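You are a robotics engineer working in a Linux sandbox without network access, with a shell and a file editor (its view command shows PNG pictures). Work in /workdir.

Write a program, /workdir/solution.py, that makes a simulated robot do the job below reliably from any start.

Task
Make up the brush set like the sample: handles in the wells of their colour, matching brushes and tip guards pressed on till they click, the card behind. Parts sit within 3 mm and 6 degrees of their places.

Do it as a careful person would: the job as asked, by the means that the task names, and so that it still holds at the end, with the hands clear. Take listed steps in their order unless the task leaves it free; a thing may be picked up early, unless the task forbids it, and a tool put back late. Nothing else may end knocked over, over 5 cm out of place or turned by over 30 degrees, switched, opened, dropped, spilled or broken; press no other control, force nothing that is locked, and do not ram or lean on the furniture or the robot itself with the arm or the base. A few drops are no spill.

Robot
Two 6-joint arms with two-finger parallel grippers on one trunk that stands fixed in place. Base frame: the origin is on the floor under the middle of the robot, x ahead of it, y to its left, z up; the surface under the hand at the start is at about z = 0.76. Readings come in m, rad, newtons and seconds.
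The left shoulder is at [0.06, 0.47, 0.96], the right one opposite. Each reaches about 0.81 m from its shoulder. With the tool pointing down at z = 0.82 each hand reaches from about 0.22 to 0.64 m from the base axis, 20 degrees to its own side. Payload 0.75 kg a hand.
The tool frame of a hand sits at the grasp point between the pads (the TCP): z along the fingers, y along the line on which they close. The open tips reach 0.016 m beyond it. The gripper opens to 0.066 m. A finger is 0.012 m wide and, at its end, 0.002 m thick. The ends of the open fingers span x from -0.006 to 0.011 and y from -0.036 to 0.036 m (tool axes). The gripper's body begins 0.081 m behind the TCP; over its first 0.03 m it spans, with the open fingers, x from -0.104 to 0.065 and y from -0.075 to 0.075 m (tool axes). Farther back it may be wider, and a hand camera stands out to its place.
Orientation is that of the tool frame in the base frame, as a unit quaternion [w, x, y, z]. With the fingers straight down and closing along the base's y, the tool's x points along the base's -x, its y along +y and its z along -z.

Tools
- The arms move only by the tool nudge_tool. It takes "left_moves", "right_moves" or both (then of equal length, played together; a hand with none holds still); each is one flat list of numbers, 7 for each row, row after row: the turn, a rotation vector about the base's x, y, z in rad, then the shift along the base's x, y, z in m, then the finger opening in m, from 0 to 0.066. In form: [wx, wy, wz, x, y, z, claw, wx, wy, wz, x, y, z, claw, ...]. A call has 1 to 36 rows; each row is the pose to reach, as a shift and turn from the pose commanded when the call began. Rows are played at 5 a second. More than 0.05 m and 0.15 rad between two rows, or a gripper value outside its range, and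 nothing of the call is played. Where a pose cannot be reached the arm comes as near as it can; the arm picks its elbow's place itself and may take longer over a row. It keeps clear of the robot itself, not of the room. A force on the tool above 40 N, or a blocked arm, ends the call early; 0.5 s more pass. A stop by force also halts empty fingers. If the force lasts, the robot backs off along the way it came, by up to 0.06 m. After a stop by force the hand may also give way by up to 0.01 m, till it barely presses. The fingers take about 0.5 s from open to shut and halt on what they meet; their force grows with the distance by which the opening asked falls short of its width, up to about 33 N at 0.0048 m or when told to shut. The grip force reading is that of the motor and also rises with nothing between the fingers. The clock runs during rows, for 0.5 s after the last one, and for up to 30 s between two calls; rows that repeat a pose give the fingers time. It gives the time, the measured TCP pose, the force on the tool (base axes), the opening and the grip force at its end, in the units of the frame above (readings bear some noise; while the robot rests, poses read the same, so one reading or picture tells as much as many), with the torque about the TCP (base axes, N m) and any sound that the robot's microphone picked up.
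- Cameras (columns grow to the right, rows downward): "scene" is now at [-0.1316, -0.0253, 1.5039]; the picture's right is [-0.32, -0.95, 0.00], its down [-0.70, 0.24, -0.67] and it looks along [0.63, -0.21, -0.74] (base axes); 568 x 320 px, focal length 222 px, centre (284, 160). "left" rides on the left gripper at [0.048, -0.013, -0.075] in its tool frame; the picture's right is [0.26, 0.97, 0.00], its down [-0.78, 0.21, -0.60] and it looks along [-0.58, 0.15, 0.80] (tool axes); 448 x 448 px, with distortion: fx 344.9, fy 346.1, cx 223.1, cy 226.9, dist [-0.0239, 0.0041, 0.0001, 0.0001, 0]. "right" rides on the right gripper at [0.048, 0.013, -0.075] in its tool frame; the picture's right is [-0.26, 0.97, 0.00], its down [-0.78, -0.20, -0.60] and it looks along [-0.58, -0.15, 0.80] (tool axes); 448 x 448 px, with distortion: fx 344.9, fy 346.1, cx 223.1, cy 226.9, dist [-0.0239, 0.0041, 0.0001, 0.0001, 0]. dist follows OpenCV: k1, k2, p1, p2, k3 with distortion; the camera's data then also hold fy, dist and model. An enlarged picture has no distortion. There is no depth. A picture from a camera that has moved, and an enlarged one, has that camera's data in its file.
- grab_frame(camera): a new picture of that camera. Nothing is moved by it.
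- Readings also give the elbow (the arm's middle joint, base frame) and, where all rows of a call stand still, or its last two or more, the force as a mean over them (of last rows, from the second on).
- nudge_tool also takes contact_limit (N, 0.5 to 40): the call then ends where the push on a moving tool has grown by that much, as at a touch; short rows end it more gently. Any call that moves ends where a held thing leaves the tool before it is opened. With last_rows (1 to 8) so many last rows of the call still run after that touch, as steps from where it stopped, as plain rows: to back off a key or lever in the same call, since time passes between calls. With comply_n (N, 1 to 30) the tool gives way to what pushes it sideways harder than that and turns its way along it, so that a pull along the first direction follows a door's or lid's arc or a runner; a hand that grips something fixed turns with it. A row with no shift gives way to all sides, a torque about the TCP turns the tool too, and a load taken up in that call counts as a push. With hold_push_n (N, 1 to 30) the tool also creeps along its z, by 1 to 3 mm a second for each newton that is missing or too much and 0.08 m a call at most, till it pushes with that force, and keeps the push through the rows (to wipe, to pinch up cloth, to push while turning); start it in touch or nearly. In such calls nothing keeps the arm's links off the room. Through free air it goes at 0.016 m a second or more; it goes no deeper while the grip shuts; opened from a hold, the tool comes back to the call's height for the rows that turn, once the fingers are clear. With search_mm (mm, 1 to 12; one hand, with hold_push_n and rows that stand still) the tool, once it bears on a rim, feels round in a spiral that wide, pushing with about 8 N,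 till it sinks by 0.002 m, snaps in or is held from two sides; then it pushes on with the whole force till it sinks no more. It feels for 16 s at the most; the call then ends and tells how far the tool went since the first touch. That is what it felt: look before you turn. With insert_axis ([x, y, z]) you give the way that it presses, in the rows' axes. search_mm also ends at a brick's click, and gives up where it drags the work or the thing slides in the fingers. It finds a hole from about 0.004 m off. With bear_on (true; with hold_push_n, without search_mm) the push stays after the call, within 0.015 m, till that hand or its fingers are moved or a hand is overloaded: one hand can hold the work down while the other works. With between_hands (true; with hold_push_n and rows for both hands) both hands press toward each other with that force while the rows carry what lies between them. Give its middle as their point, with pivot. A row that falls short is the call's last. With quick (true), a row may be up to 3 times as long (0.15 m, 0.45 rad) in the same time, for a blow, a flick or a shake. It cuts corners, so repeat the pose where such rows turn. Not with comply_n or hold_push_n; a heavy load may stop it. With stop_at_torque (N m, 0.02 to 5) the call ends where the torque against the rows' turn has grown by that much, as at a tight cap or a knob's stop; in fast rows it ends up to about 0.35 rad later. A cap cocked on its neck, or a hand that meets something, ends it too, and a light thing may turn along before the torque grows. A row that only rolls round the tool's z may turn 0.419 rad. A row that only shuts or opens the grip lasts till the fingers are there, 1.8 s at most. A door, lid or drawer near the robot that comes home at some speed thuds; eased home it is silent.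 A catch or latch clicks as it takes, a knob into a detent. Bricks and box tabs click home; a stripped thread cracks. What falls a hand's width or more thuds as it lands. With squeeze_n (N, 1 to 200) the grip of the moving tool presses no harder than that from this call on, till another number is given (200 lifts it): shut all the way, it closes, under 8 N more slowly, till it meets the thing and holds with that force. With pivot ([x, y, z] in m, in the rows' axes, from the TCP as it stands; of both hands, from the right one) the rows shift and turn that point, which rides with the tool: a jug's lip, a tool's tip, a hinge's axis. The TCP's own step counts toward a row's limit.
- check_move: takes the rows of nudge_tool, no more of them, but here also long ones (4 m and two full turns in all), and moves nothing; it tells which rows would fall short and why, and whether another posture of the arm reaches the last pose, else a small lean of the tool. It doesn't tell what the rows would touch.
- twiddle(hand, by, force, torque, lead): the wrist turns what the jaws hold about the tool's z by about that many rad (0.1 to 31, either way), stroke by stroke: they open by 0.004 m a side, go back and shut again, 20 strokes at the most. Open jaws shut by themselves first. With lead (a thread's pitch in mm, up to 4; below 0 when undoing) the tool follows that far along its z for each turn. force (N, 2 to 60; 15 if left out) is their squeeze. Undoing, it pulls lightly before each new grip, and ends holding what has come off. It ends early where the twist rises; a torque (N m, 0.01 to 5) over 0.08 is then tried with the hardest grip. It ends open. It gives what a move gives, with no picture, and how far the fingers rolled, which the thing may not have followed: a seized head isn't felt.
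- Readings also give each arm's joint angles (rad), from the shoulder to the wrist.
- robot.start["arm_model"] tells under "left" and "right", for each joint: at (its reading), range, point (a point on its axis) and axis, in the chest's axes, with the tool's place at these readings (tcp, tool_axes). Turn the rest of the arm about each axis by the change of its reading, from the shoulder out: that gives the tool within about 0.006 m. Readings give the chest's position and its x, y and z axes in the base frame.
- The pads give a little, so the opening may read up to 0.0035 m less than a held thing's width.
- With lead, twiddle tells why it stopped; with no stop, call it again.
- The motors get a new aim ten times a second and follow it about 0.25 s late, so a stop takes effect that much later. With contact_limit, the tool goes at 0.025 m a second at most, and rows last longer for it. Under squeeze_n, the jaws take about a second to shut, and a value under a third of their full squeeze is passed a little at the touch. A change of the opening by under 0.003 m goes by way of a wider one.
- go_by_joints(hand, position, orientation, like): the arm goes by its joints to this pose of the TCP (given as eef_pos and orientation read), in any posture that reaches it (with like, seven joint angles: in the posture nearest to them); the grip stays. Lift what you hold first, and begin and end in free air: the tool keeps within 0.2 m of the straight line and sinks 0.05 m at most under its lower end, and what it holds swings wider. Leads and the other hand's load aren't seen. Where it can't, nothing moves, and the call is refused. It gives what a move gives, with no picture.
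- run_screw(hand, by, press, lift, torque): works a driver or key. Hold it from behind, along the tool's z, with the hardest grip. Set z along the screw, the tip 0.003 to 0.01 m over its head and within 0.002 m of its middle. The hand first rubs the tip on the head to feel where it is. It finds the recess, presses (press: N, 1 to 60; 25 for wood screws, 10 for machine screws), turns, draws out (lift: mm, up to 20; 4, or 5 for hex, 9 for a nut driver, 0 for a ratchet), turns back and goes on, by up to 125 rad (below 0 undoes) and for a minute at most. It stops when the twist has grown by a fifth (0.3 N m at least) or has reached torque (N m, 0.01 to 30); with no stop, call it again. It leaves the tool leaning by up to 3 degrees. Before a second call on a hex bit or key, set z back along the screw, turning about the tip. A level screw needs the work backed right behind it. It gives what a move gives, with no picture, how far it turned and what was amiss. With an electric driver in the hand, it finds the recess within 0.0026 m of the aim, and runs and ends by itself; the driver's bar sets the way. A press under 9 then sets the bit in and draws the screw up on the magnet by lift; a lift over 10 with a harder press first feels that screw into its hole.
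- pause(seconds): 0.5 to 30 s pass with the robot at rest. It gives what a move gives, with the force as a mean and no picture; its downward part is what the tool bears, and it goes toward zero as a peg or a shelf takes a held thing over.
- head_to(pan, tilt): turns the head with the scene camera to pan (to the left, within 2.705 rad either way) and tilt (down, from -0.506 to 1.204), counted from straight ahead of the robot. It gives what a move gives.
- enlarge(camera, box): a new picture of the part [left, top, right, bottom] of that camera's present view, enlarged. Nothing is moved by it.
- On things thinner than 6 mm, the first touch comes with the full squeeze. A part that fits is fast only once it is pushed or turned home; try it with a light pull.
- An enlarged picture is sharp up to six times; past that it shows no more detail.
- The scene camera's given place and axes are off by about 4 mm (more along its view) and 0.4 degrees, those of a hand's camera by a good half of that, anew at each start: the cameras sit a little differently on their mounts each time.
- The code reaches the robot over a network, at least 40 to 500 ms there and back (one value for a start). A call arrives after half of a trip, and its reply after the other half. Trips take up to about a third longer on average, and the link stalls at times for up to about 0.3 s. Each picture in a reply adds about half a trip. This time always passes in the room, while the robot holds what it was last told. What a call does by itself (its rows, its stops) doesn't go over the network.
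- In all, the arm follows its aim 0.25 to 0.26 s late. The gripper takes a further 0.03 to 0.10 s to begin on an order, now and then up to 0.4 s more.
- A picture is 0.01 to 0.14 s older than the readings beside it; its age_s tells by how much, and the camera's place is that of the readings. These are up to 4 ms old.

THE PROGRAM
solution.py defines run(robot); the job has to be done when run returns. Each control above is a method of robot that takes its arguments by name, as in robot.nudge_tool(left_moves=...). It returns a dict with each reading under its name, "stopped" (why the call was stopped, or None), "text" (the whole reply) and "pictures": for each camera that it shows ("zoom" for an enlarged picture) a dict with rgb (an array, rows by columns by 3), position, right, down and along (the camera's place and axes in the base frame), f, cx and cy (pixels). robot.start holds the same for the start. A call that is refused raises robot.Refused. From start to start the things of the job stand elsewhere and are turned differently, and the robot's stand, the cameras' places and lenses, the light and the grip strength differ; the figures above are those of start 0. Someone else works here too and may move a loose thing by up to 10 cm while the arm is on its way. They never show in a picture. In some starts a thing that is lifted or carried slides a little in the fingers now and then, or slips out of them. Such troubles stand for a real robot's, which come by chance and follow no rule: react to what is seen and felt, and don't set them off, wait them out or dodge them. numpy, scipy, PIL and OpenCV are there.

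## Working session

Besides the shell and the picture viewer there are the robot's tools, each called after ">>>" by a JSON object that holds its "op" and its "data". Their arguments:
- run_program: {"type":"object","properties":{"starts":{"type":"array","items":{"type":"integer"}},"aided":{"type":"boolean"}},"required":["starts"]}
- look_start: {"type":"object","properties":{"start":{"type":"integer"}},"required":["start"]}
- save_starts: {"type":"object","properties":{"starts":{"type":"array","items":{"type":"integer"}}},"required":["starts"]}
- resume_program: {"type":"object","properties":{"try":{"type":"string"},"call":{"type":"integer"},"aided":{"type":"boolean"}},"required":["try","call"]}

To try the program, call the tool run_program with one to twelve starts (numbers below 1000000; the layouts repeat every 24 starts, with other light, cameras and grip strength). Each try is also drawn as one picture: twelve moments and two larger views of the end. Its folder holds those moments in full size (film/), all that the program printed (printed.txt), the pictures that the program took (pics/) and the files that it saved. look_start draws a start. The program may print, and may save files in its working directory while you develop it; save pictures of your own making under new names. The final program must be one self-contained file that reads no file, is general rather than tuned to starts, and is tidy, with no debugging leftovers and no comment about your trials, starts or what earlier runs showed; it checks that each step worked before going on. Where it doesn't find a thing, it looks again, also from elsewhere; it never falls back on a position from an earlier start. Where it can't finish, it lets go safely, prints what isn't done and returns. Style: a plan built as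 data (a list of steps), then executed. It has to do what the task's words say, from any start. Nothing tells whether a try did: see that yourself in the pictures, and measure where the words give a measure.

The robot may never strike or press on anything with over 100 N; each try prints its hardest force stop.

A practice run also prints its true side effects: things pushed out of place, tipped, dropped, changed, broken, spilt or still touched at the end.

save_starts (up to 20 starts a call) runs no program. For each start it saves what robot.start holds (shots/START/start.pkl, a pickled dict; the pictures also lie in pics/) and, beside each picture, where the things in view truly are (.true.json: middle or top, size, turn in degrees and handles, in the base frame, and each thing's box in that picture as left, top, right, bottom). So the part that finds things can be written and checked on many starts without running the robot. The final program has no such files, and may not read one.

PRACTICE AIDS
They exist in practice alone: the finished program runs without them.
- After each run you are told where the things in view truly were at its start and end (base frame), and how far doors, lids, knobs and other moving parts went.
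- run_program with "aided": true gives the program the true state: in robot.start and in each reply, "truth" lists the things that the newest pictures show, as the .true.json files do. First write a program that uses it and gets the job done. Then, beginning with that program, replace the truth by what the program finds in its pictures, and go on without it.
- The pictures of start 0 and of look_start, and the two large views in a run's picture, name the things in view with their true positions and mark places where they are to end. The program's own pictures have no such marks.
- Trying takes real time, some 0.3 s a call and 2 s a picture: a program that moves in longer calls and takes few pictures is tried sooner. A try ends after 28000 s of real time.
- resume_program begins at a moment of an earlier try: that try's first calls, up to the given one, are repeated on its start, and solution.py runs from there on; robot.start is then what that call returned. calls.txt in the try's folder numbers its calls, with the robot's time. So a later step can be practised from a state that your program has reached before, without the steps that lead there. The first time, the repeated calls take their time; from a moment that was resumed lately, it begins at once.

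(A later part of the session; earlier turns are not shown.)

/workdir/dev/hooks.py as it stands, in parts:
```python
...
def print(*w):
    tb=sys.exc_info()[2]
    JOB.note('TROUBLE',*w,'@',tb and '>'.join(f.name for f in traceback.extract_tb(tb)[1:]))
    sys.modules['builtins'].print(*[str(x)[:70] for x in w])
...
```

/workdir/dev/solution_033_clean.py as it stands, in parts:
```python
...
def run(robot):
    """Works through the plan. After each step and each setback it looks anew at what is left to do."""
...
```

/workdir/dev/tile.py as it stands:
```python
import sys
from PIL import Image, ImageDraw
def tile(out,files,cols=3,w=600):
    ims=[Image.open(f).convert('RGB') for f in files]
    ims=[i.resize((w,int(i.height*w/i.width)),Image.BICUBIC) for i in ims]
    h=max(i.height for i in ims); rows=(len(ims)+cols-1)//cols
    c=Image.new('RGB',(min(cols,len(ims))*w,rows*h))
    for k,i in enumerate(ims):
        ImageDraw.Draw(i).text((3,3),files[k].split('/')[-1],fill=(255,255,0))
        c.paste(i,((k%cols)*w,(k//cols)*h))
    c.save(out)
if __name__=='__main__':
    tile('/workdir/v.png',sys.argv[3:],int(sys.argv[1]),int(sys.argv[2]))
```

```bash
cd /workdir && grep -n "green guard" runs/032_start175/log.txt | cut -c1-140; ls runs/033_start209/pics | wc -l; ls runs/033_start209/pics | sed -n '1,400p' | grep png | tr '\n' ' ' | cut -c1-3000; cat runs/033_start209/calls.txt | awk '{print $1,$2,$4}' | sed -n 330,440p | tr '\n' ';'
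```

```text
16:   5.6 #8 found green guard [0.3639,0.2042,0.7690] True 0 0.7312
43:  52.6 #31 found green guard [0.3735,0.2071,0.7690] True 0 0.7406
165: 259.3 #158 found green guard [0.3733,0.2061,0.7690] True 0 0.7291
287: 461.6 #269 found green guard [0.3736,0.2061,0.7690] True 0 0.7339
357: 629.1 #356 plan green guard left 3.925 [0.8,0.4,2.5,0.4,-0.6,-0.1] 0.016 False
358: 638.8 #359 TROUBLE the green guard is not where it was @ fit_next>grasp>sight
374: 646.4 #367 found green guard [0.3404,0.1348,0.7690] True 0 0.7523
378: 655.6 #369 found green guard [0.3387,0.1337,0.7690] True 0 0.9086
379: 660.0 #371 sight green guard [0.3388,0.1347,0.7713] [1.9,-0.9,-2.4,0.4,-0.4,0.1] 0.9873
381: 660.0 #371 plan green guard right 1.068 [1.2,1.0,1.0,-0.1,0.7,0.2] 0.016 False
382: 673.1 #375 sight green guard [0.3361,0.1337,0.7720] [-2.7,-1.0,0.7,-0.8,0.5,0.1] 0.9588
385: 678.2 #379 sight green guard [0.3363,0.1338,0.7714] [-0.3,-0.5,0.0,-0.3,0.2,-0.3] 0.9898
389: 682.7 #383 held green guard [-0.4,-0.0,-0.1,-0.2,-0.6,0.1] 0.0111 0.9483
390: 687.1 #385 held green guard [0.1,0.2,0.2,-0.2,-0.0,0.1] 0.0111 0.918
399: 711.0 #400 sight green guard [0.4290,-0.1122,0.9619] [0.7,-0.8,1.0,-0.1,0.4,0.0] 1
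400: 711.0 #400 fitted green guard [-2.5,-1.1,1.9,-0.0,0.1,-140.0]
415: 720.6 #407 shows green guard 1
456: 821.0 #446 shows green guard 1
312
000_left.png 000_right.png 000_scene.png 005_scene.png 006_zoom.png 007_zoom.png 008_zoom.png 009_zoom.png 010_zoom.png 013_right.png 016_right.png 018_right.png 021_right.png 026_left.png 028_left.png 031_left.png 033_left.png 036_zoom.png 037_zoom.png 038_zoom.png 039_zoom.png 042_zoom.png 045_zoom.png 050_zoom.png 053_left.png 055_zoom.png 067_zoom.png 072_zoom.png 075_zoom.png 080_zoom.png 083_right.png 085_zoom.png 099_zoom.png 103_zoom.png 106_zoom.png 111_zoom.png 113_zoom.png 120_zoom.png 124_zoom.png 127_zoom.png 132_zoom.png 134_right.png 136_zoom.png 148_zoom.png 152_zoom.png 155_zoom.png 159_zoom.png 162_zoom.png 168_zoom.png 172_zoom.png 175_zoom.png 179_zoom.png 182_right.png 184_zoom.png 188_zoom.png 190_left.png 191_zoom.png 202_zoom.png 206_zoom.png 207_zoom.png 208_zoom.png 209_zoom.png 210_zoom.png 213_zoom.png 217_zoom.png 221_zoom.png 223_right.png 225_right.png 236_zoom.png 240_zoom.png 245_zoom.png 249_zoom.png 252_right.png 254_right.png 264_zoom.png 268_zoom.png 272_zoom.png 276_zoom.png 280_right.png 282_right.png 293_zoom.png 296_zoom.png 298_zoom.png 300_zoom.png 303_zoom.png 307_zoom.png 311_right.png 313_right.png 325_zoom.png 327_zoom.png 332_zoom.png 340_zoom.png 342_zoom.png 343_zoom.png 344_zoom.png 345_zoom.png 346_zoom.png 349_zoom.png 352_zoom.png 356_zoom.png 358_zoom.png 360_zoom.png 361_zoom.png 363_zoom.png 364_zoom.png 375_zoom.png 378_zoom.png 381_zoom.png 385_zoom.png 388_zoom.png 390_zoom.png 391_zoom.png 393_zoom.png 394_zoom.png 402_zoom.png 405_zoom.png 409_zoom.png 413_zoom.png 415_zoom.png 417_zoom.png 418_zoom.png 420_zoom.png 421_zoom.png 433_zoom.png 436_zoom.png 440_zoom.png 441_zoom.png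 442_zoom.png 443_zoom.png 444_zoom.png 446_zoom.png 448_zoom.png 453_zoom.png 456_zoom.png 460_zoom.png 462_zoom.png 464_zoom.png 465_zoom.png 467_zoom.png 468_zoom.png 480_zoom.png 483_zoom.png 484_zoom.png 485_zoom.png 486_zoom.png 487_zoom.png 489_zoom.png 500_left.png 502_right.png 503_zoom.png 514_zoom.png 519_zoom.png 523_zoom.png 524_zoom.png 525_zoom.png 526_zoom.png 
330 611.5 nudge_tool;331 613.0 nudge_tool;332 614.4 nudge_tool;333 614.6 enlarge;334 621.4 nudge_tool;335 624.5 nudge_tool;336 624.7 enlarge;337 626.1 nudge_tool;338 627.9 nudge_tool;339 628.1 enlarge;340 629.7 nudge_tool;341 631.1 nudge_tool;342 632.6 nudge_tool;343 632.8 enlarge;344 638.4 nudge_tool;345 638.6 enlarge;346 644.2 nudge_tool;347 644.3 enlarge;348 644.6 enlarge;349 648.6 nudge_tool;350 648.8 enlarge;351 649.1 enlarge;352 651.2 nudge_tool;353 652.6 nudge_tool;354 653.6 nudge_tool;355 654.7 nudge_tool;356 655.8 nudge_tool;357 657.2 nudge_tool;358 658.7 nudge_tool;359 658.8 enlarge;360 666.0 nudge_tool;361 670.6 nudge_tool;362 670.7 enlarge;363 672.1 nudge_tool;364 673.9 nudge_tool;365 674.1 enlarge;366 675.8 nudge_tool;367 677.3 nudge_tool;368 678.7 nudge_tool;369 678.9 enlarge;370 684.5 nudge_tool;371 684.6 enlarge;372 689.7 nudge_tool;373 689.8 enlarge;374 690.1 enlarge;375 694.5 nudge_tool;376 694.7 enlarge;377 695.0 enlarge;378 697.0 nudge_tool;379 698.8 nudge_tool;380 700.7 nudge_tool;381 702.1 nudge_tool;382 703.1 nudge_tool;383 704.2 nudge_tool;384 705.3 nudge_tool;385 706.3 nudge_tool;386 707.7 nudge_tool;387 709.2 nudge_tool;388 709.4 enlarge;389 718.4 nudge_tool;390 721.3 nudge_tool;391 721.5 enlarge;392 722.8 nudge_tool;393 723.6 go_by_joints;394 727.5 nudge_tool;395 727.6 enlarge;396 727.8 enlarge;397 728.0 enlarge;398 731.9 enlarge;399 732.1 enlarge;400 737.7 nudge_tool;401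 737.9 enlarge;402 742.1 nudge_tool;403 742.2 enlarge;404 747.8 nudge_tool;405 748.7 go_by_joints;406 755.7 nudge_tool;407 755.9 enlarge;408 757.5 nudge_tool;409 759.3 nudge_tool;410 759.5 enlarge;411 761.3 nudge_tool;412 762.9 nudge_tool;413 764.3 nudge_tool;414 764.5 enlarge;415 771.9 nudge_tool;416 772.1 enlarge;417 777.8 nudge_tool;418 777.9 enlarge;419 778.2 enlarge;420 782.9 nudge_tool;421 783.0 enlarge;422 783.3 enlarge;423 785.3 nudge_tool;424 787.2 nudge_tool;425 789.0 nudge_tool;426 790.5 nudge_tool;427 791.5 nudge_tool;428 792.6 nudge_tool;429 793.7 nudge_tool;430 794.7 nudge_tool;431 796.1 nudge_tool;432 797.6 nudge_tool;433 797.7 enlarge;434 802.7 nudge_tool;435 808.6 nudge_tool;436 808.7 enlarge;437 809.0 enlarge;438 809.1 enlarge;439 812.5 enlarge;440 812.7 enlarge;
```

```bash
cd /workdir/runs/033_start209/pics && python3 /workdir/dev/tile.py 3 426 343_zoom.png 436_zoom.png 441_zoom.png 446_zoom.png 448_zoom.png 453_zoom.png; grep -l "plan green guard left" /workdir/runs/03*/log.txt
```

```text
/workdir/runs/030_start160/log.txt
/workdir/runs/030_start161/log.txt
/workdir/runs/030_start162/log.txt
/workdir/runs/030_start163/log.txt
/workdir/runs/030_start164/log.txt
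/workdir/runs/030_start166/log.txt
/workdir/runs/030_start167/log.txt
/workdir/runs/031_start161/log.txt
/workdir/runs/032_start168/log.txt
/workdir/runs/032_start169/log.txt
/workdir/runs/032_start170/log.txt
/workdir/runs/032_start171/log.txt
/workdir/runs/032_start172/log.txt
/workdir/runs/032_start173/log.txt
/workdir/runs/032_start174/log.txt
/workdir/runs/032_start175/log.txt
/workdir/runs/032_start176/log.txt
/workdir/runs/032_start181/log.txt
/workdir/runs/032_start185/log.txt
```

View /workdir/v.png

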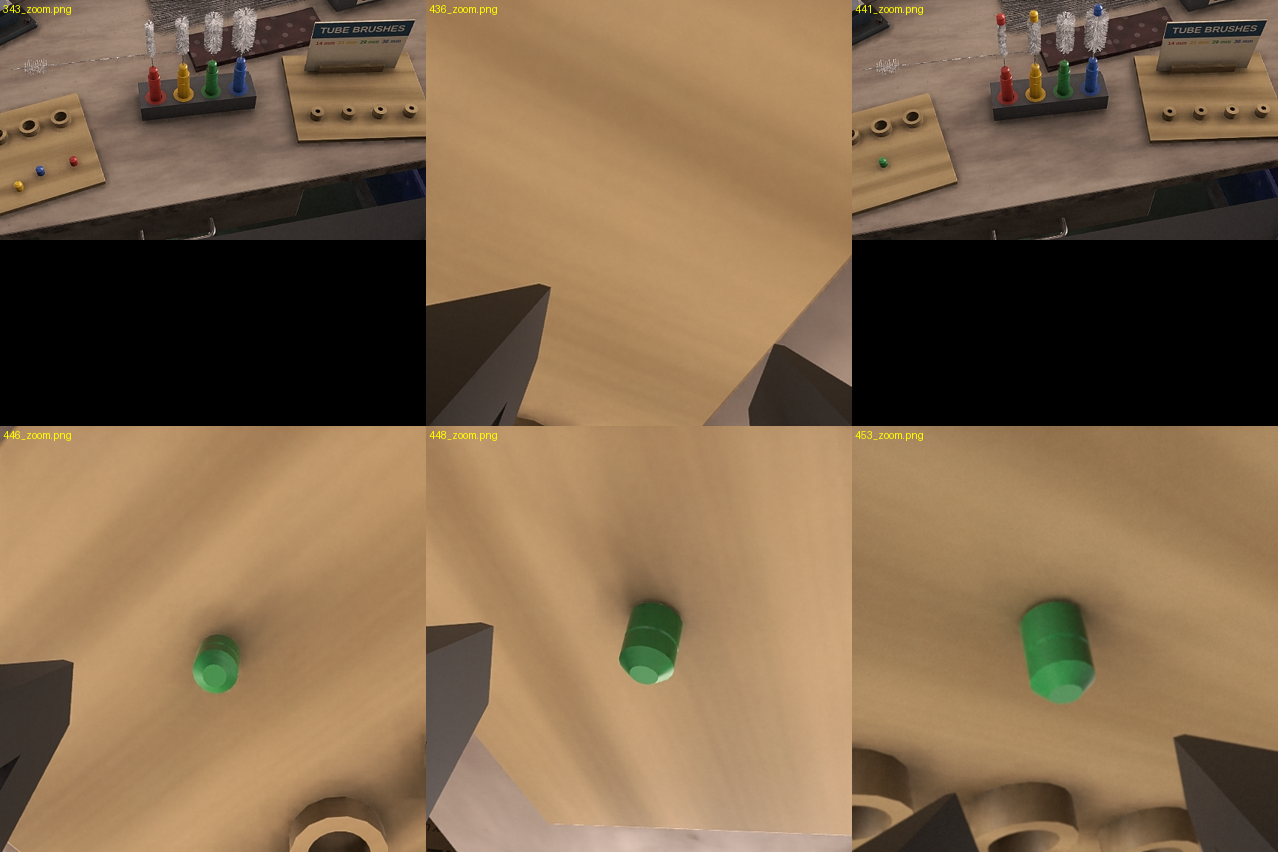

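>>> {"op": "run_program", "data": {"starts": [190,191,192,193,194,195,196,197,198,199,200,201]}}

```text
start 190: the program ran to its end; ended at 881 s after 443 calls; force stops 0; side effects: none; picture: runs/034_start190/film.png
truly, at the start (base frame, m): empty brush stand middle [0.365, -0.063, 0.778], turned 138.0 degrees; red handle middle [0.459, 0.148, 0.809], turned -94.0 degrees; yellow handle middle [0.467, 0.255, 0.809], turned -94.0 degrees; green handle middle [0.455, 0.094, 0.809], turned -94.0 degrees; blue handle middle [0.463, 0.201, 0.809], turned -94.0 degrees; header card middle [0.442, -0.366, 0.826], turned -89.0 degrees; thin nylon brush middle [0.331, -0.341, 0.837], turned -89.0 degrees; red tip guard middle [0.36, 0.101, 0.777], turned -94.0 degrees; slim nylon brush middle [0.334, -0.449, 0.837], turned -89.0 degrees; yellow tip guard middle [0.368, 0.208, 0.777], turned -94.0 degrees; medium nylon brush middle [0.33, -0.287, 0.837], turned -89.0 degrees; green tip guard middle [0.38, 0.247, 0.777], turned 175.0 degrees; thick nylon brush middle [0.333, -0.395, 0.837], turned -89.0 degrees; blue tip guard middle [0.364, 0.155, 0.777], turned -94.0 degrees; handle board middle [0.416, 0.178, 0.77], turned -94.0 degrees; half-bald tube brush middle [0.56, 0.065, 0.768], turned -90.0 degrees
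truly, at the end (base frame, m): empty brush stand middle [0.365, -0.063, 0.778], turned 138.0 degrees; red handle middle [0.426, -0.104, 0.808], turned -134.0 degrees; yellow handle middle [0.39, -0.071, 0.808], turned -76.0 degrees; green handle middle [0.355, -0.039, 0.808], turned -106.0 degrees; blue handle middle [0.319, -0.006, 0.808], turned -87.0 degrees; header card middle [0.351, -0.08, 0.825], turned 138.0 degrees; thin nylon brush middle [0.426, -0.104, 0.901], turned 71.0 degrees; red tip guard middle [0.426, -0.104, 0.968], turned -20.0 degrees; slim nylon brush middle [0.39, -0.071, 0.901], turned -111.0 degrees; yellow tip guard middle [0.39, -0.071, 0.968], turned -46.0 degrees; medium nylon brush middle [0.355, -0.039, 0.901], turned 28.0 degrees; green tip guard middle [0.355, -0.039, 0.968], turned -149.0 degrees; thick nylon brush middle [0.319, -0.006, 0.901], turned -16.0 degrees; blue tip guard middle [0.319, -0.006, 0.968], turned -77.0 degrees
truly, parts that move: bench drawer slides from 0 (shut) to 250 (open) mm: 0 at the start, 0 to 0 on the way, 0 at the end; black feeder lever turns from 0 (shut) to 8 (open) degrees: -0 at the start, -0 to -0 on the way, -0 at the end; green start button slides from 0 (shut) to 3 (open) mm: -0 at the start, -0 to -0 on the way, -0 at the end; hook spindle turns from 0 (shut) to 360 (open) degrees: 0 at the start, 0 to 0 on the way, 0 at the end

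start 191: the program ran to its end; ended at 1026 s after 443 calls; force stops 0; side effects: none; picture: runs/034_start191/film.png
truly, at the start (base frame, m): empty brush stand middle [0.433, -0.135, 0.778], turned 21.0 degrees; red handle middle [0.47, 0.104, 0.809], turned -86.0 degrees; yellow handle middle [0.462, 0.212, 0.809], turned -86.0 degrees; green handle middle [0.475, 0.05, 0.809], turned -86.0 degrees; blue handle middle [0.466, 0.158, 0.809], turned -86.0 degrees; header card middle [0.502, -0.4, 0.826], turned -90.0 degrees; thin nylon brush middle [0.391, -0.374, 0.837], turned -90.0 degrees; red tip guard middle [0.38, 0.043, 0.777], turned -86.0 degrees; slim nylon brush middle [0.392, -0.482, 0.837], turned -90.0 degrees; yellow tip guard middle [0.372, 0.151, 0.777], turned -86.0 degrees; medium nylon brush middle [0.391, -0.32, 0.837], turned -90.0 degrees; green tip guard middle [0.367, 0.205, 0.777], turned -86.0 degrees; thick nylon brush middle [0.392, -0.428, 0.837], turned -90.0 degrees; blue tip guard middle [0.39, 0.114, 0.777], turned 132.0 degrees; handle board middle [0.423, 0.128, 0.77], turned -86.0 degrees; bench drawer middle [0.408, -0.07, 0.669], slid to 0.0 (shut 0.0, open 0.25)
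truly, at the end (base frame, m): empty brush stand middle [0.433, -0.135, 0.778], turned 21.0 degrees; red handle middle [0.37, -0.17, 0.808], turned -174.0 degrees; yellow handle middle [0.415, -0.153, 0.808], turned -55.0 degrees; green handle middle [0.46, -0.136, 0.808], turned -136.0 degrees; blue handle middle [0.505, -0.119, 0.808], turned -146.0 degrees; header card middle [0.425, -0.115, 0.825], turned 21.0 degrees; thin nylon brush middle [0.37, -0.17, 0.901], turned -59.0 degrees; red tip guard middle [0.37, -0.17, 0.968], turned -105.0 degrees; slim nylon brush middle [0.415, -0.153, 0.901], turned -70.0 degrees; yellow tip guard middle [0.415, -0.153, 0.968], turned -55.0 degrees; medium nylon brush middle [0.46, -0.136, 0.901], turned 29.0 degrees; green tip guard middle [0.46, -0.136, 0.968], turned -104.0 degrees; thick nylon brush middle [0.505, -0.119, 0.901], turned -10.0 degrees; blue tip guard middle [0.505, -0.119, 0.968], turned 104.0 degrees
truly, parts that move: bench drawer slides from 0 (shut) to 250 (open) mm: 0 at the start, 0 to 0 on the way, 0 at the end; black feeder lever turns from 0 (shut) to 8 (open) degrees: -0 at the start, -0 to -0 on the way, -0 at the end; blue rod lock knob turns from 0 (shut) to 120 (open) degrees: -0 at the start, -0 to -0 on the way, -0 at the end; green start button slides from 0 (shut) to 3 (open) mm: -0 at the start, -0 to -0 on the way, -0 at the end

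start 192: the program ran to its end; ended at 782 s after 425 calls; force stops 0; side effects: none; picture: runs/034_start192/film.png
truly, at the start (base frame, m): empty brush stand middle [0.407, -0.146, 0.778], turned 155.0 degrees; red handle middle [0.454, 0.103, 0.809], turned -90.0 degrees; yellow handle middle [0.455, 0.211, 0.809], turned -90.0 degrees; green handle middle [0.454, 0.049, 0.809], turned -90.0 degrees; blue handle middle [0.455, 0.157, 0.809], turned -90.0 degrees; header card middle [0.501, -0.406, 0.826], turned -82.0 degrees; thin nylon brush middle [0.389, -0.394, 0.837], turned -82.0 degrees; red tip guard middle [0.365, 0.065, 0.777], turned 93.0 degrees; slim nylon brush middle [0.403, -0.501, 0.837], turned -82.0 degrees; yellow tip guard middle [0.379, 0.172, 0.777], turned -46.0 degrees; medium nylon brush middle [0.381, -0.341, 0.837], turned -82.0 degrees; green tip guard middle [0.36, 0.212, 0.777], turned -90.0 degrees; thick nylon brush middle [0.396, -0.448, 0.837], turned -82.0 degrees; blue tip guard middle [0.359, 0.104, 0.777], turned -90.0 degrees; handle board middle [0.409, 0.13, 0.77], turned -90.0 degrees; brush board middle [0.442, -0.414, 0.772], turned -82.0 degrees
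truly, at the end (base frame, m): empty brush stand middle [0.407, -0.146, 0.778], turned 155.0 degrees; red handle middle [0.477, -0.166, 0.808], turned -75.0 degrees; yellow handle middle [0.434, -0.146, 0.808], turned 156.0 degrees; green handle middle [0.391, -0.127, 0.808], turned -15.0 degrees; blue handle middle [0.347, -0.106, 0.808], turned -74.0 degrees; header card middle [0.398, -0.165, 0.825], turned 156.0 degrees; thin nylon brush middle [0.477, -0.166, 0.901], turned -6.0 degrees; red tip guard middle [0.477, -0.166, 0.968], turned 68.0 degrees; slim nylon brush middle [0.434, -0.146, 0.901], turned -36.0 degrees; yellow tip guard middle [0.434, -0.146, 0.968], turned -131.0 degrees; medium nylon brush middle [0.391, -0.127, 0.901], turned -15.0 degrees; green tip guard middle [0.391, -0.127, 0.968], turned -74.0 degrees; thick nylon brush middle [0.347, -0.106, 0.901], turned -64.0 degrees; blue tip guard middle [0.347, -0.106, 0.968], turned -104.0 degrees
truly, parts that move: bench drawer slides from 0 (shut) to 250 (open) mm: 0 at the start, 0 to 0 on the way, 0 at the end; black feeder lever turns from 0 (shut) to 8 (open) degrees: -0 at the start, -0 to -0 on the way, -0 at the end; blue rod lock knob turns from 0 (shut) to 120 (open) degrees: -0 at the start, -0 to -0 on the way, -0 at the end

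start 193: the program ran to its end; ended at 792 s after 437 calls; force stops 0; side effects: none; picture: runs/034_start193/film.png
truly, at the start (base frame, m): empty brush stand middle [0.444, -0.119, 0.778], turned -42.0 degrees; red handle middle [0.469, 0.091, 0.809], turned -89.0 degrees; yellow handle middle [0.467, 0.199, 0.809], turned -89.0 degrees; green handle middle [0.47, 0.037, 0.809], turned -89.0 degrees; blue handle middle [0.468, 0.145, 0.809], turned -89.0 degrees; header card middle [0.461, -0.378, 0.826], turned -91.0 degrees; thin nylon brush middle [0.351, -0.349, 0.837], turned -91.0 degrees; red tip guard middle [0.375, 0.035, 0.777], turned -89.0 degrees; slim nylon brush middle [0.349, -0.457, 0.837], turned -91.0 degrees; yellow tip guard middle [0.373, 0.143, 0.777], turned -89.0 degrees; medium nylon brush middle [0.353, -0.295, 0.837], turned -91.0 degrees; green tip guard middle [0.372, 0.197, 0.777], turned -89.0 degrees; thick nylon brush middle [0.35, -0.403, 0.837], turned -91.0 degrees; blue tip guard middle [0.374, 0.089, 0.777], turned -89.0 degrees; handle board middle [0.424, 0.117, 0.77], turned -89.0 degrees; brush board middle [0.401, -0.377, 0.772], turned -91.0 degrees
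truly, at the end (base frame, m): empty brush stand middle [0.444, -0.119, 0.778], turned -42.0 degrees; red handle middle [0.384, -0.079, 0.808], turned -61.0 degrees; yellow handle middle [0.419, -0.111, 0.808], turned -60.0 degrees; green handle middle [0.455, -0.144, 0.808], turned -111.0 degrees; blue handle middle [0.49, -0.176, 0.808], turned 149.0 degrees; header card middle [0.459, -0.103, 0.826], turned -42.0 degrees; thin nylon brush middle [0.384, -0.079, 0.901], turned -33.0 degrees; red tip guard middle [0.384, -0.079, 0.968], turned -90.0 degrees; slim nylon brush middle [0.419, -0.111, 0.901], turned -128.0 degrees; yellow tip guard middle [0.419, -0.111, 0.968], turned -111.0 degrees; medium nylon brush middle [0.455, -0.144, 0.901], turned 47.0 degrees; green tip guard middle [0.455, -0.144, 0.968], turned -171.0 degrees; thick nylon brush middle [0.49, -0.176, 0.901], turned -84.0 degrees; blue tip guard middle [0.49, -0.176, 0.968], turned -101.0 degrees
truly, parts that move: bench drawer slides from 0 (shut) to 250 (open) mm: 0 at the start, 0 to 0 on the way, 0 at the end; black feeder lever turns from 0 (shut) to 8 (open) degrees: -0 at the start, -0 to -0 on the way, -0 at the end; picker slide slides from 0 (shut) to 22 (open) mm: -0 at the start, -0 to -0 on the way, -0 at the end; taped feeder weight slides from 50 (shut) to 158 (open) mm: 49.4 at the start, 49.4 to 49.4 on the way, 49.4 at the end

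start 194: the program ran to its end; ended at 836 s after 433 calls; force stops 0; side effects: none; picture: runs/034_start194/film.png
truly, at the start (base frame, m): empty brush stand middle [0.426, -0.113, 0.778], turned -173.0 degrees; red handle middle [0.459, 0.081, 0.809], turned -89.0 degrees; yellow handle middle [0.457, 0.189, 0.809], turned -89.0 degrees; green handle middle [0.459, 0.027, 0.809], turned -89.0 degrees; blue handle middle [0.458, 0.135, 0.809], turned -89.0 degrees; header card middle [0.505, -0.402, 0.826], turned -86.0 degrees; thin nylon brush middle [0.394, -0.382, 0.837], turned -86.0 degrees; red tip guard middle [0.363, 0.014, 0.777], turned -129.0 degrees; slim nylon brush middle [0.401, -0.49, 0.837], turned -86.0 degrees; yellow tip guard middle [0.363, 0.134, 0.777], turned -89.0 degrees; medium nylon brush middle [0.391, -0.328, 0.837], turned -86.0 degrees; green tip guard middle [0.362, 0.188, 0.777], turned -89.0 degrees; thick nylon brush middle [0.397, -0.436, 0.837], turned -86.0 degrees; blue tip guard middle [0.364, 0.08, 0.777], turned -89.0 degrees; brush board middle [0.446, -0.406, 0.772], turned -86.0 degrees; handle board middle [0.413, 0.107, 0.77], turned -89.0 degrees
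truly, at the end (base frame, m): empty brush stand middle [0.426, -0.113, 0.778], turned -173.0 degrees; red handle middle [0.497, -0.092, 0.808], turned -123.0 degrees; yellow handle middle [0.449, -0.099, 0.808], turned -62.0 degrees; green handle middle [0.401, -0.105, 0.808], turned -123.0 degrees; blue handle middle [0.354, -0.111, 0.808], turned -83.0 degrees; header card middle [0.429, -0.133, 0.825], turned -173.0 degrees; thin nylon brush middle [0.497, -0.092, 0.901], turned 31.0 degrees; red tip guard middle [0.497, -0.092, 0.968], turned -133.0 degrees; slim nylon brush middle [0.449, -0.099, 0.901], turned 51.0 degrees; yellow tip guard middle [0.449, -0.099, 0.968], turned -122.0 degrees; medium nylon brush middle [0.401, -0.105, 0.901], turned -60.0 degrees; green tip guard middle [0.401, -0.105, 0.968], turned -148.0 degrees; thick nylon brush middle [0.354, -0.111, 0.901], turned -40.0 degrees; blue tip guard middle [0.354, -0.111, 0.968], turned -102.0 degrees
truly, parts that move: bench drawer slides from 0 (shut) to 250 (open) mm: 0 at the start, 0 to 0 on the way, 0 at the end; black feeder lever turns from 0 (shut) to 8 (open) degrees: -0 at the start, -0 to -0 on the way, -0 at the end; blue rod lock knob turns from 0 (shut) to 120 (open) degrees: -0 at the start, -0 to -0 on the way, -0 at the end
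the green guard is not where it was

start 195: the program ran to its end; ended at 958 s after 479 calls; force stops 0; side effects: none; picture: runs/034_start195/film.png
truly, at the start (base frame, m): empty brush stand middle [0.418, -0.089, 0.778], turned -172.0 degrees; red handle middle [0.478, 0.121, 0.809], turned -86.0 degrees; yellow handle middle [0.47, 0.229, 0.809], turned -86.0 degrees; green handle middle [0.482, 0.067, 0.809], turned -86.0 degrees; blue handle middle [0.474, 0.175, 0.809], turned -86.0 degrees; header card middle [0.497, -0.35, 0.826], turned -85.0 degrees; thin nylon brush middle [0.385, -0.333, 0.837], turned -85.0 degrees; red tip guard middle [0.393, 0.073, 0.777], turned -53.0 degrees; slim nylon brush middle [0.395, -0.44, 0.837], turned -85.0 degrees; yellow tip guard middle [0.379, 0.168, 0.777], turned -86.0 degrees; medium nylon brush middle [0.381, -0.279, 0.837], turned -85.0 degrees; green tip guard middle [0.375, 0.238, 0.777], turned -48.0 degrees; thick nylon brush middle [0.39, -0.387, 0.837], turned -85.0 degrees; blue tip guard middle [0.374, 0.104, 0.777], turned 12.0 degrees; handle board middle [0.431, 0.145, 0.77], turned -86.0 degrees; half-bald tube brush middle [0.61, 0.015, 0.768], turned -90.0 degrees
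truly, at the end (base frame, m): empty brush stand middle [0.418, -0.089, 0.778], turned -172.0 degrees; red handle middle [0.489, -0.068, 0.808], turned -137.0 degrees; yellow handle middle [0.441, -0.075, 0.808], turned -77.0 degrees; green handle middle [0.393, -0.081, 0.808], turned -127.0 degrees; blue handle middle [0.346, -0.088, 0.808], turned -78.0 degrees; header card middle [0.421, -0.11, 0.825], turned -172.0 degrees; thin nylon brush middle [0.489, -0.068, 0.901], turned -8.0 degrees; red tip guard middle [0.489, -0.068, 0.968], turned -65.0 degrees; slim nylon brush middle [0.441, -0.075, 0.901], turned -7.0 degrees; yellow tip guard middle [0.441, -0.075, 0.968], turned 174.0 degrees; medium nylon brush middle [0.393, -0.081, 0.901], turned -18.0 degrees; green tip guard middle [0.393, -0.081, 0.968], turned -129.0 degrees; thick nylon brush middle [0.346, -0.088, 0.901], turned -46.0 degrees; blue tip guard middle [0.346, -0.088, 0.968], turned 1.0 degrees
truly, parts that move: bench drawer slides from 0 (shut) to 250 (open) mm: 0 at the start, 0 to 0 on the way, 0 at the end; black feeder lever turns from 0 (shut) to 8 (open) degrees: -0 at the start, -0 to -0 on the way, -0 at the end; picker slide slides from 0 (shut) to 22 (open) mm: -0 at the start, -0 to -0 on the way, -0 at the end
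the yellow brush is not in the hand as it should be

start 196: the program ran to its end; ended at 986 s after 438 calls; force stops 0; side effects: none; picture: runs/034_start196/film.png
truly, at the start (base frame, m): empty brush stand middle [0.401, -0.151, 0.778], turned 53.0 degrees; red handle middle [0.505, 0.071, 0.809], turned -88.0 degrees; yellow handle middle [0.502, 0.179, 0.809], turned -88.0 degrees; green handle middle [0.507, 0.017, 0.809], turned -88.0 degrees; blue handle middle [0.503, 0.125, 0.809], turned -88.0 degrees; header card middle [0.47, -0.394, 0.826], turned -92.0 degrees; thin nylon brush middle [0.36, -0.363, 0.837], turned -92.0 degrees; red tip guard middle [0.412, 0.014, 0.777], turned -88.0 degrees; slim nylon brush middle [0.357, -0.471, 0.837], turned -92.0 degrees; yellow tip guard middle [0.4, 0.102, 0.777], turned 95.0 degrees; medium nylon brush middle [0.362, -0.309, 0.837], turned -92.0 degrees; green tip guard middle [0.407, 0.176, 0.777], turned -88.0 degrees; thick nylon brush middle [0.359, -0.417, 0.837], turned -92.0 degrees; blue tip guard middle [0.41, 0.068, 0.777], turned -88.0 degrees; handle board middle [0.459, 0.096, 0.77], turned -88.0 degrees; brush board middle [0.41, -0.392, 0.772], turned -92.0 degrees
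truly, at the end (base frame, m): empty brush stand middle [0.401, -0.151, 0.778], turned 53.0 degrees; red handle middle [0.366, -0.215, 0.808], turned -143.0 degrees; yellow handle middle [0.394, -0.177, 0.808], turned -125.0 degrees; green handle middle [0.424, -0.138, 0.808], turned -55.0 degrees; blue handle middle [0.453, -0.1, 0.808], turned 176.0 degrees; header card middle [0.384, -0.138, 0.825], turned 53.0 degrees; thin nylon brush middle [0.366, -0.215, 0.901], turned -119.0 degrees; red tip guard middle [0.366, -0.215, 0.968], turned -96.0 degrees; slim nylon brush middle [0.395, -0.177, 0.901], turned 172.0 degrees; yellow tip guard middle [0.395, -0.177, 0.968], turned 77.0 degrees; medium nylon brush middle [0.424, -0.138, 0.901], turned -28.0 degrees; green tip guard middle [0.424, -0.138, 0.968], turned -66.0 degrees; thick nylon brush middle [0.453, -0.1, 0.901], turned -179.0 degrees; blue tip guard middle [0.453, -0.1, 0.968], turned -105.0 degrees; brush board middle [0.408, -0.391, 0.772], turned -92.0 degrees
truly, parts that move: bench drawer slides from 0 (shut) to 250 (open) mm: 0 at the start, 0 to 0 on the way, 0 at the end; black feeder lever turns from 0 (shut) to 8 (open) degrees: -0 at the start, -0 to -0 on the way, -0 at the end; picker slide slides from 0 (shut) to 22 (open) mm: -0 at the start, -0 to -0 on the way, -0 at the end

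start 197: the program ran to its end; ended at 769 s after 426 calls; force stops 0; side effects: none; picture: runs/034_start197/film.png
truly, at the start (base frame, m): empty brush stand middle [0.421, -0.129, 0.778], turned -170.0 degrees; red handle middle [0.467, 0.075, 0.809], turned -82.0 degrees; yellow handle middle [0.452, 0.182, 0.809], turned -82.0 degrees; green handle middle [0.474, 0.022, 0.809], turned -82.0 degrees; blue handle middle [0.459, 0.129, 0.809], turned -82.0 degrees; header card middle [0.511, -0.381, 0.826], turned -89.0 degrees; thin nylon brush middle [0.401, -0.355, 0.837], turned -89.0 degrees; red tip guard middle [0.38, 0.009, 0.777], turned -82.0 degrees; slim nylon brush middle [0.402, -0.463, 0.837], turned -89.0 degrees; yellow tip guard middle [0.365, 0.116, 0.777], turned -82.0 degrees; medium nylon brush middle [0.401, -0.301, 0.837], turned -89.0 degrees; green tip guard middle [0.376, 0.175, 0.777], turned 27.0 degrees; thick nylon brush middle [0.402, -0.409, 0.837], turned -89.0 degrees; blue tip guard middle [0.373, 0.062, 0.777], turned -82.0 degrees; handle board middle [0.418, 0.096, 0.77], turned -82.0 degrees; bench drawer middle [0.408, -0.07, 0.669], slid to 0.0 (shut 0.0, open 0.25)
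truly, at the end (base frame, m): empty brush stand middle [0.421, -0.129, 0.778], turned -170.0 degrees; red handle middle [0.489, -0.105, 0.808], turned -60.0 degrees; yellow handle middle [0.442, -0.113, 0.808], turned -49.0 degrees; green handle middle [0.394, -0.123, 0.808], turned -113.0 degrees; blue handle middle [0.348, -0.131, 0.808], turned -161.0 degrees; header card middle [0.424, -0.149, 0.825], turned -170.0 degrees; thin nylon brush middle [0.489, -0.105, 0.901], turned -18.0 degrees; red tip guard middle [0.489, -0.105, 0.968], turned -91.0 degrees; slim nylon brush middle [0.442, -0.113, 0.901], turned -22.0 degrees; yellow tip guard middle [0.442, -0.113, 0.968], turned -123.0 degrees; medium nylon brush middle [0.394, -0.123, 0.901], turned -19.0 degrees; green tip guard middle [0.394, -0.123, 0.968], turned 8.0 degrees; thick nylon brush middle [0.348, -0.131, 0.901], turned -37.0 degrees; blue tip guard middle [0.348, -0.131, 0.968], turned -91.0 degrees
truly, parts that move: bench drawer slides from 0 (shut) to 250 (open) mm: 0 at the start, 0 to 0 on the way, 0 at the end; black feeder lever turns from 0 (shut) to 8 (open) degrees: -0 at the start, -0 to -0 on the way, -0 at the end

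start 198: the program ran to its end; ended at 815 s after 391 calls; force stops 0; side effects: none; picture: runs/034_start198/film.png
truly, at the start (base frame, m): empty brush stand middle [0.377, -0.113, 0.778], turned 142.0 degrees; red handle middle [0.4, 0.135, 0.809], turned -94.0 degrees; yellow handle middle [0.406, 0.243, 0.809], turned -94.0 degrees; green handle middle [0.396, 0.081, 0.809], turned -94.0 degrees; blue handle middle [0.403, 0.189, 0.809], turned -94.0 degrees; header card middle [0.424, -0.35, 0.826], turned -90.0 degrees; thin nylon brush middle [0.314, -0.323, 0.837], turned -90.0 degrees; red tip guard middle [0.301, 0.088, 0.777], turned -94.0 degrees; slim nylon brush middle [0.314, -0.431, 0.837], turned -90.0 degrees; yellow tip guard middle [0.308, 0.195, 0.777], turned -94.0 degrees; medium nylon brush middle [0.314, -0.269, 0.837], turned -90.0 degrees; thick nylon brush middle [0.314, -0.377, 0.837], turned -90.0 degrees; blue tip guard middle [0.305, 0.141, 0.777], turned -94.0 degrees; brush board middle [0.364, -0.35, 0.772], turned -90.0 degrees; handle board middle [0.356, 0.165, 0.77], turned -94.0 degrees; dotted arm cloth middle [0.56, -0.242, 0.766], its own corners [[0.497, -0.109, 0.763], [0.525, -0.381, 0.763], [0.53, -0.382, 0.769], [0.503, -0.111, 0.769]], 53% lying open
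truly, at the end (base frame, m): empty brush stand middle [0.377, -0.113, 0.778], turned 142.0 degrees; red handle middle [0.44, -0.15, 0.808], turned -153.0 degrees; yellow handle middle [0.402, -0.119, 0.808], turned -142.0 degrees; green handle middle [0.364, -0.089, 0.808], turned -31.0 degrees; blue handle middle [0.327, -0.06, 0.808], turned -92.0 degrees; header card middle [0.363, -0.13, 0.825], turned 142.0 degrees; thin nylon brush middle [0.44, -0.15, 0.901], turned 23.0 degrees; red tip guard middle [0.44, -0.15, 0.968], turned -113.0 degrees; slim nylon brush middle [0.402, -0.119, 0.901], turned -108.0 degrees; yellow tip guard middle [0.402, -0.119, 0.968], turned -104.0 degrees; medium nylon brush middle [0.364, -0.089, 0.901], turned -48.0 degrees; green tip guard middle [0.364, -0.089, 0.968], turned 130.0 degrees; thick nylon brush middle [0.327, -0.06, 0.901], turned -39.0 degrees; blue tip guard middle [0.327, -0.06, 0.968], turned -113.0 degrees
truly, parts that move: bench drawer slides from 0 (shut) to 250 (open) mm: 0 at the start, 0 to 0 on the way, 0 at the end; black feeder lever turns from 0 (shut) to 8 (open) degrees: -0 at the start, -0 to -0 on the way, -0 at the end; blue rod lock knob turns from 0 (shut) to 120 (open) degrees: -0 at the start, -0 to -0 on the way, -0 at the end; green start button slides from 0 (shut) to 3 (open) mm: -0 at the start, -0 to -0 on the way, -0 at the end; hook spindle turns from 0 (shut) to 360 (open) degrees: 0 at the start, 0 to 0 on the way, 0 at the end

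start 199: the program ran to its end; ended at 927 s after 435 calls; force stops 0; side effects: none; picture: runs/034_start199/film.png
truly, at the start (base frame, m): empty brush stand middle [0.434, -0.14, 0.778], turned 123.0 degrees; red handle middle [0.452, 0.087, 0.809], turned -90.0 degrees; yellow handle middle [0.452, 0.195, 0.809], turned -90.0 degrees; green handle middle [0.452, 0.033, 0.809], turned -90.0 degrees; blue handle middle [0.452, 0.141, 0.809], turned -90.0 degrees; header card middle [0.486, -0.44, 0.826], turned -96.0 degrees; thin nylon brush middle [0.379, -0.402, 0.837], turned -96.0 degrees; red tip guard middle [0.357, 0.033, 0.777], turned -90.0 degrees; slim nylon brush middle [0.368, -0.509, 0.837], turned -96.0 degrees; yellow tip guard middle [0.357, 0.141, 0.777], turned -90.0 degrees; medium nylon brush middle [0.384, -0.348, 0.837], turned -96.0 degrees; green tip guard middle [0.371, 0.203, 0.777], turned 126.0 degrees; thick nylon brush middle [0.374, -0.456, 0.837], turned -96.0 degrees; blue tip guard middle [0.357, 0.087, 0.777], turned -90.0 degrees; handle board middle [0.407, 0.114, 0.77], turned -90.0 degrees; brush board middle [0.426, -0.434, 0.772], turned -96.0 degrees
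truly, at the end (base frame, m): empty brush stand middle [0.434, -0.14, 0.778], turned 123.0 degrees; red handle middle [0.482, -0.195, 0.808], turned -148.0 degrees; yellow handle middle [0.456, -0.154, 0.808], turned -58.0 degrees; green handle middle [0.43, -0.114, 0.808], turned -118.0 degrees; blue handle middle [0.404, -0.074, 0.808], turned -69.0 degrees; header card middle [0.416, -0.152, 0.825], turned 123.0 degrees; thin nylon brush middle [0.482, -0.195, 0.901], turned 56.0 degrees; red tip guard middle [0.482, -0.195, 0.968], turned -108.0 degrees; slim nylon brush middle [0.456, -0.154, 0.901], turned -6.0 degrees; yellow tip guard middle [0.456, -0.154, 0.968], turned -124.0 degrees; medium nylon brush middle [0.43, -0.114, 0.901], turned -54.0 degrees; green tip guard middle [0.43, -0.114, 0.968], turned 110.0 degrees; thick nylon brush middle [0.404, -0.074, 0.901], turned -89.0 degrees; blue tip guard middle [0.404, -0.074, 0.968], turned -126.0 degrees; brush board middle [0.427, -0.435, 0.772], turned -96.0 degrees
truly, parts that move: bench drawer slides from 0 (shut) to 250 (open) mm: 0 at the start, 0 to 0 on the way, 0 at the end; black feeder lever turns from 0 (shut) to 8 (open) degrees: -0 at the start, -0 to -0 on the way, -0 at the end; blue rod lock knob turns from 0 (shut) to 120 (open) degrees: -0 at the start, -0 to -0 on the way, -0 at the end

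start 200: the program ran to its end; ended at 786 s after 426 calls; force stops 0; side effects: none; picture: runs/034_start200/film.png
truly, at the start (base frame, m): empty brush stand middle [0.418, -0.121, 0.778], turned 153.0 degrees; red handle middle [0.508, 0.104, 0.809], turned -96.0 degrees; yellow handle middle [0.519, 0.211, 0.809], turned -96.0 degrees; green handle middle [0.503, 0.05, 0.809], turned -96.0 degrees; blue handle middle [0.513, 0.157, 0.809], turned -96.0 degrees; header card middle [0.482, -0.463, 0.826], turned -102.0 degrees; thin nylon brush middle [0.38, -0.413, 0.837], turned -102.0 degrees; red tip guard middle [0.424, 0.057, 0.777], turned -19.0 degrees; slim nylon brush middle [0.358, -0.519, 0.837], turned -102.0 degrees; yellow tip guard middle [0.419, 0.166, 0.777], turned -96.0 degrees; medium nylon brush middle [0.391, -0.36, 0.837], turned -102.0 degrees; green tip guard middle [0.424, 0.22, 0.777], turned -96.0 degrees; thick nylon brush middle [0.369, -0.466, 0.837], turned -102.0 degrees; blue tip guard middle [0.414, 0.113, 0.777], turned -96.0 degrees; handle board middle [0.466, 0.135, 0.77], turned -96.0 degrees; brush board middle [0.423, -0.45, 0.772], turned -102.0 degrees
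truly, at the end (base frame, m): empty brush stand middle [0.418, -0.121, 0.778], turned 153.0 degrees; red handle middle [0.488, -0.144, 0.808], turned -51.0 degrees; yellow handle middle [0.444, -0.121, 0.808], turned 147.0 degrees; green handle middle [0.402, -0.1, 0.808], turned -24.0 degrees; blue handle middle [0.36, -0.078, 0.808], turned -82.0 degrees; header card middle [0.409, -0.14, 0.825], turned 153.0 degrees; thin nylon brush middle [0.488, -0.144, 0.901], turned 62.0 degrees; red tip guard middle [0.488, -0.144, 0.968], turned -35.0 degrees; slim nylon brush middle [0.444, -0.121, 0.901], turned 19.0 degrees; yellow tip guard middle [0.444, -0.121, 0.968], turned -72.0 degrees; medium nylon brush middle [0.402, -0.1, 0.901], turned -28.0 degrees; green tip guard middle [0.402, -0.1, 0.968], turned 173.0 degrees; thick nylon brush middle [0.36, -0.078, 0.901], turned -64.0 degrees; blue tip guard middle [0.36, -0.078, 0.968], turned -63.0 degrees; brush board middle [0.421, -0.448, 0.772], turned -103.0 degrees
truly, parts that move: bench drawer slides from 0 (shut) to 250 (open) mm: 0 at the start, 0 to 0 on the way, 0 at the end; black feeder lever turns from 0 (shut) to 8 (open) degrees: -0 at the start, -0 to -0 on the way, -0 at the end; blue rod lock knob turns from 0 (shut) to 120 (open) degrees: -0 at the start, -0 to -0 on the way, -0 at the end

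start 201: the program ran to its end; ended at 768 s after 407 calls; force stops 0; side effects: none; picture: runs/034_start201/film.png
truly, at the start (base frame, m): empty brush stand middle [0.383, -0.209, 0.778], turned -153.0 degrees; red handle middle [0.435, 0.059, 0.809], turned -84.0 degrees; yellow handle middle [0.425, 0.166, 0.809], turned -84.0 degrees; green handle middle [0.44, 0.005, 0.809], turned -84.0 degrees; blue handle middle [0.43, 0.112, 0.809], turned -84.0 degrees; header card middle [0.433, -0.463, 0.826], turned -95.0 degrees; thin nylon brush middle [0.326, -0.427, 0.837], turned -95.0 degrees; slim nylon brush middle [0.317, -0.535, 0.837], turned -95.0 degrees; medium nylon brush middle [0.33, -0.373, 0.837], turned -95.0 degrees; thick nylon brush middle [0.321, -0.481, 0.837], turned -95.0 degrees; brush board middle [0.373, -0.458, 0.772], turned -95.0 degrees; bristle hank middle [0.568, 0.335, 0.774], turned -90.0 degrees; paper band middle [0.568, 0.335, 0.774], turned -90.0 degrees; cup lid middle [0.695, 0.367, 0.884], turned -90.0 degrees; bristle hank middle [0.55, 0.272, 0.774], turned -20.0 degrees; paper band middle [0.55, 0.272, 0.774], turned -20.0 degrees
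truly, at the end (base frame, m): empty brush stand middle [0.383, -0.209, 0.778], turned -153.0 degrees; red handle middle [0.442, -0.166, 0.808], turned -127.0 degrees; yellow handle middle [0.399, -0.188, 0.808], turned -138.0 degrees; green handle middle [0.356, -0.21, 0.808], turned -98.0 degrees; blue handle middle [0.313, -0.232, 0.808], turned -149.0 degrees; header card middle [0.392, -0.229, 0.826], turned -153.0 degrees; thin nylon brush middle [0.442, -0.166, 0.901], turned 132.0 degrees; red tip guard middle [0.442, -0.166, 0.968], turned -108.0 degrees; slim nylon brush middle [0.399, -0.188, 0.901], turned -78.0 degrees; yellow tip guard middle [0.399, -0.188, 0.968], turned -108.0 degrees; medium nylon brush middle [0.356, -0.21, 0.901], turned -49.0 degrees; green tip guard middle [0.356, -0.21, 0.968], turned -128.0 degrees; thick nylon brush middle [0.314, -0.232, 0.901], turned -169.0 degrees; blue tip guard middle [0.314, -0.232, 0.968], turned -149.0 degrees; brush board middle [0.37, -0.457, 0.772], turned -95.0 degrees
truly, parts that move: blue rod lock knob turns from 0 (shut) to 120 (open) degrees: -0 at the start, -0 to -0 on the way, -0 at the end; bench drawer slides from 0 (shut) to 250 (open) mm: 0 at the start, 0 to 0 on the way, 0 at the end; black feeder lever turns from 0 (shut) to 8 (open) degrees: -0 at the start, -0 to -0 on the way, -0 at the end; picker slide slides from 0 (shut) to 22 (open) mm: -0 at the start, -0 to -0 on the way, -0 at the end; white clamp lever turns from 0 (shut) to 60 (open) degrees: 0 at the start, 0 to 0 on the way, 0 at the end; bamboo holder's sprung leaf turns from -2 (shut) to 5 (open) degrees: 5 at the start, 5 to 5 on the way, 5 at the end; clamp jaw slides from 0 (shut) to 8 (open) mm: 0 at the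 start, 0 to 0 on the way, 0 at the end
```

```bash
cd /workdir && grep -H . runs/03[34]_*/printed.txt; cmp solution.py runs/034_start195/solution.py && echo same; for s in 194 195; do echo $s; grep -n go_by runs/034_start$s/calls.txt | tr '\n' ';'; echo; done; ls runs/034_start195/pics | grep png | sed -n 55,85p | tr '\n' ' '; echo; ls runs/034_start194/pics | grep png | tail -50 | tr '\n' ' '; sed -n 160,185p runs/034_start195/calls.txt | tr '\n' ';'
```

```text
runs/033_start209/printed.txt:the green guard is not where it was
runs/034_start194/printed.txt:the green guard is not where it was
runs/034_start195/printed.txt:the yellow brush is not in the hand as it should be
same
194
1:1 1.7 s go_by_joints;2:2 4.5 s go_by_joints;348:348 635.3 s go_by_joints;360:360 665.1 s go_by_joints;
195
1:1 2.2 s go_by_joints;2:2 4.8 s go_by_joints;214:214 407.1 s go_by_joints;269:269 524.1 s go_by_joints;
207_zoom.png 208_zoom.png 209_zoom.png 211_zoom.png 215_zoom.png 219_zoom.png 223_zoom.png 226_right.png 228_right.png 238_zoom.png 241_zoom.png 244_zoom.png 251_zoom.png 252_zoom.png 253_zoom.png 254_zoom.png 256_zoom.png 258_zoom.png 263_zoom.png 268_zoom.png 271_right.png 273_right.png 286_zoom.png 289_zoom.png 294_zoom.png 298_zoom.png 300_right.png 302_right.png 308_zoom.png 311_zoom.png 312_zoom.png 
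331_zoom.png 334_zoom.png 338_zoom.png 340_zoom.png 343_zoom.png 344_zoom.png 346_zoom.png 347_zoom.png 356_zoom.png 360_zoom.png 364_zoom.png 368_zoom.png 370_zoom.png 372_zoom.png 373_zoom.png 375_zoom.png 376_zoom.png 387_zoom.png 390_zoom.png 395_zoom.png 396_zoom.png 397_zoom.png 398_zoom.png 399_zoom.png 401_zoom.png 403_zoom.png 407_zoom.png 410_zoom.png 415_zoom.png 417_zoom.png 419_zoom.png 420_zoom.png 423_zoom.png 424_zoom.png 434_zoom.png 437_zoom.png 438_zoom.png 439_zoom.png 440_zoom.png 441_zoom.png 443_zoom.png 454_left.png 457_right.png 459_zoom.png 471_zoom.png 476_zoom.png 479_zoom.png 480_zoom.png 481_zoom.png 482_zoom.png 160 295.7 s nudge_tool;161 297.6 s nudge_tool;162 299.6 s nudge_tool;163 301.5 s nudge_tool;164 303.1 s nudge_tool;165 304.2 s nudge_tool;166 305.9 s nudge_tool;167 307.0 s nudge_tool;168 308.2 s nudge_tool;169 309.3 s nudge_tool;170 310.8 s nudge_tool;171 312.3 s nudge_tool;172 312.5 s enlarge;173 317.5 s nudge_tool;174 322.4 s nudge_tool;175 322.6 s enlarge;176 322.9 s enlarge;177 323.2 s enlarge;178 327.3 s enlarge;179 327.7 s enlarge;180 347.1 s nudge_tool;181 352.4 s nudge_tool;182 352.7 s enlarge;183 354.1 s nudge_tool;184 356.1 s nudge_tool;185 358.0 s nudge_tool;
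```

```bash
cd /workdir && sed -n 203,224p runs/034_start195/calls.txt | tr '\n' ';'; python3 dev/tile.py 3 426 runs/034_start194/pics/3{12,90,95}_zoom.png runs/034_start195/pics/2{41,44,52}_zoom.png 2>&1 | tail -1 || true; ls runs/034_start194/pics | grep png | sed -n 78,95p | tr '\n' ' '
```

```text
203 387.1 s nudge_tool;204 387.3 s enlarge;205 396.1 s nudge_tool;206 396.3 s enlarge;207 398.0 s nudge_tool;208 399.9 s nudge_tool;209 400.1 s enlarge;210 401.6 s nudge_tool;211 403.2 s nudge_tool;212 404.7 s nudge_tool;213 406.2 s nudge_tool;214 407.1 s go_by_joints;215 414.4 s nudge_tool;216 414.6 s enlarge;217 414.9 s enlarge;218 415.2 s enlarge;219 419.6 s enlarge;220 420.0 s enlarge;221 433.6 s nudge_tool;222 433.8 s enlarge;223 435.3 s nudge_tool;224 437.2 s nudge_tool;293_zoom.png 294_zoom.png 295_zoom.png 296_zoom.png 298_zoom.png 300_zoom.png 305_zoom.png 309_zoom.png 312_zoom.png 314_zoom.png 315_zoom.png 317_zoom.png 318_zoom.png 328_zoom.png 331_zoom.png 334_zoom.png 338_zoom.png 340_zoom.png 
```

```bash
cd /workdir && python3 - <<'EOF'
import glob,os,subprocess
out=[]
for s,calls in ((194,(346,351)),(195,(206,209,217,222))):
    d=f'runs/034_start{s}'
    C=[l.split() for l in open(d+'/calls.txt')]; C=[int(c[0]) for c in C if c[-1] in('enlarge','grab_frame')]
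    P=sorted(f for f in glob.glob(d+'/pics/*.png') if not os.path.basename(f).startswith('000'))
    print(len(C),len(P))
    m=dict(zip(C[::-1],P[::-1])); out+=[m[min(C,key=lambda c:abs(c-k))] for k in calls]
print(out); subprocess.run(['python3','dev/tile.py','3','426',*out])
EOF
```

```text
138 138
147 147
['runs/034_start194/pics/390_zoom.png', 'runs/034_start194/pics/396_zoom.png', 'runs/034_start195/pics/241_zoom.png', 'runs/034_start195/pics/244_zoom.png', 'runs/034_start195/pics/252_zoom.png', 'runs/034_start195/pics/258_zoom.png']
```

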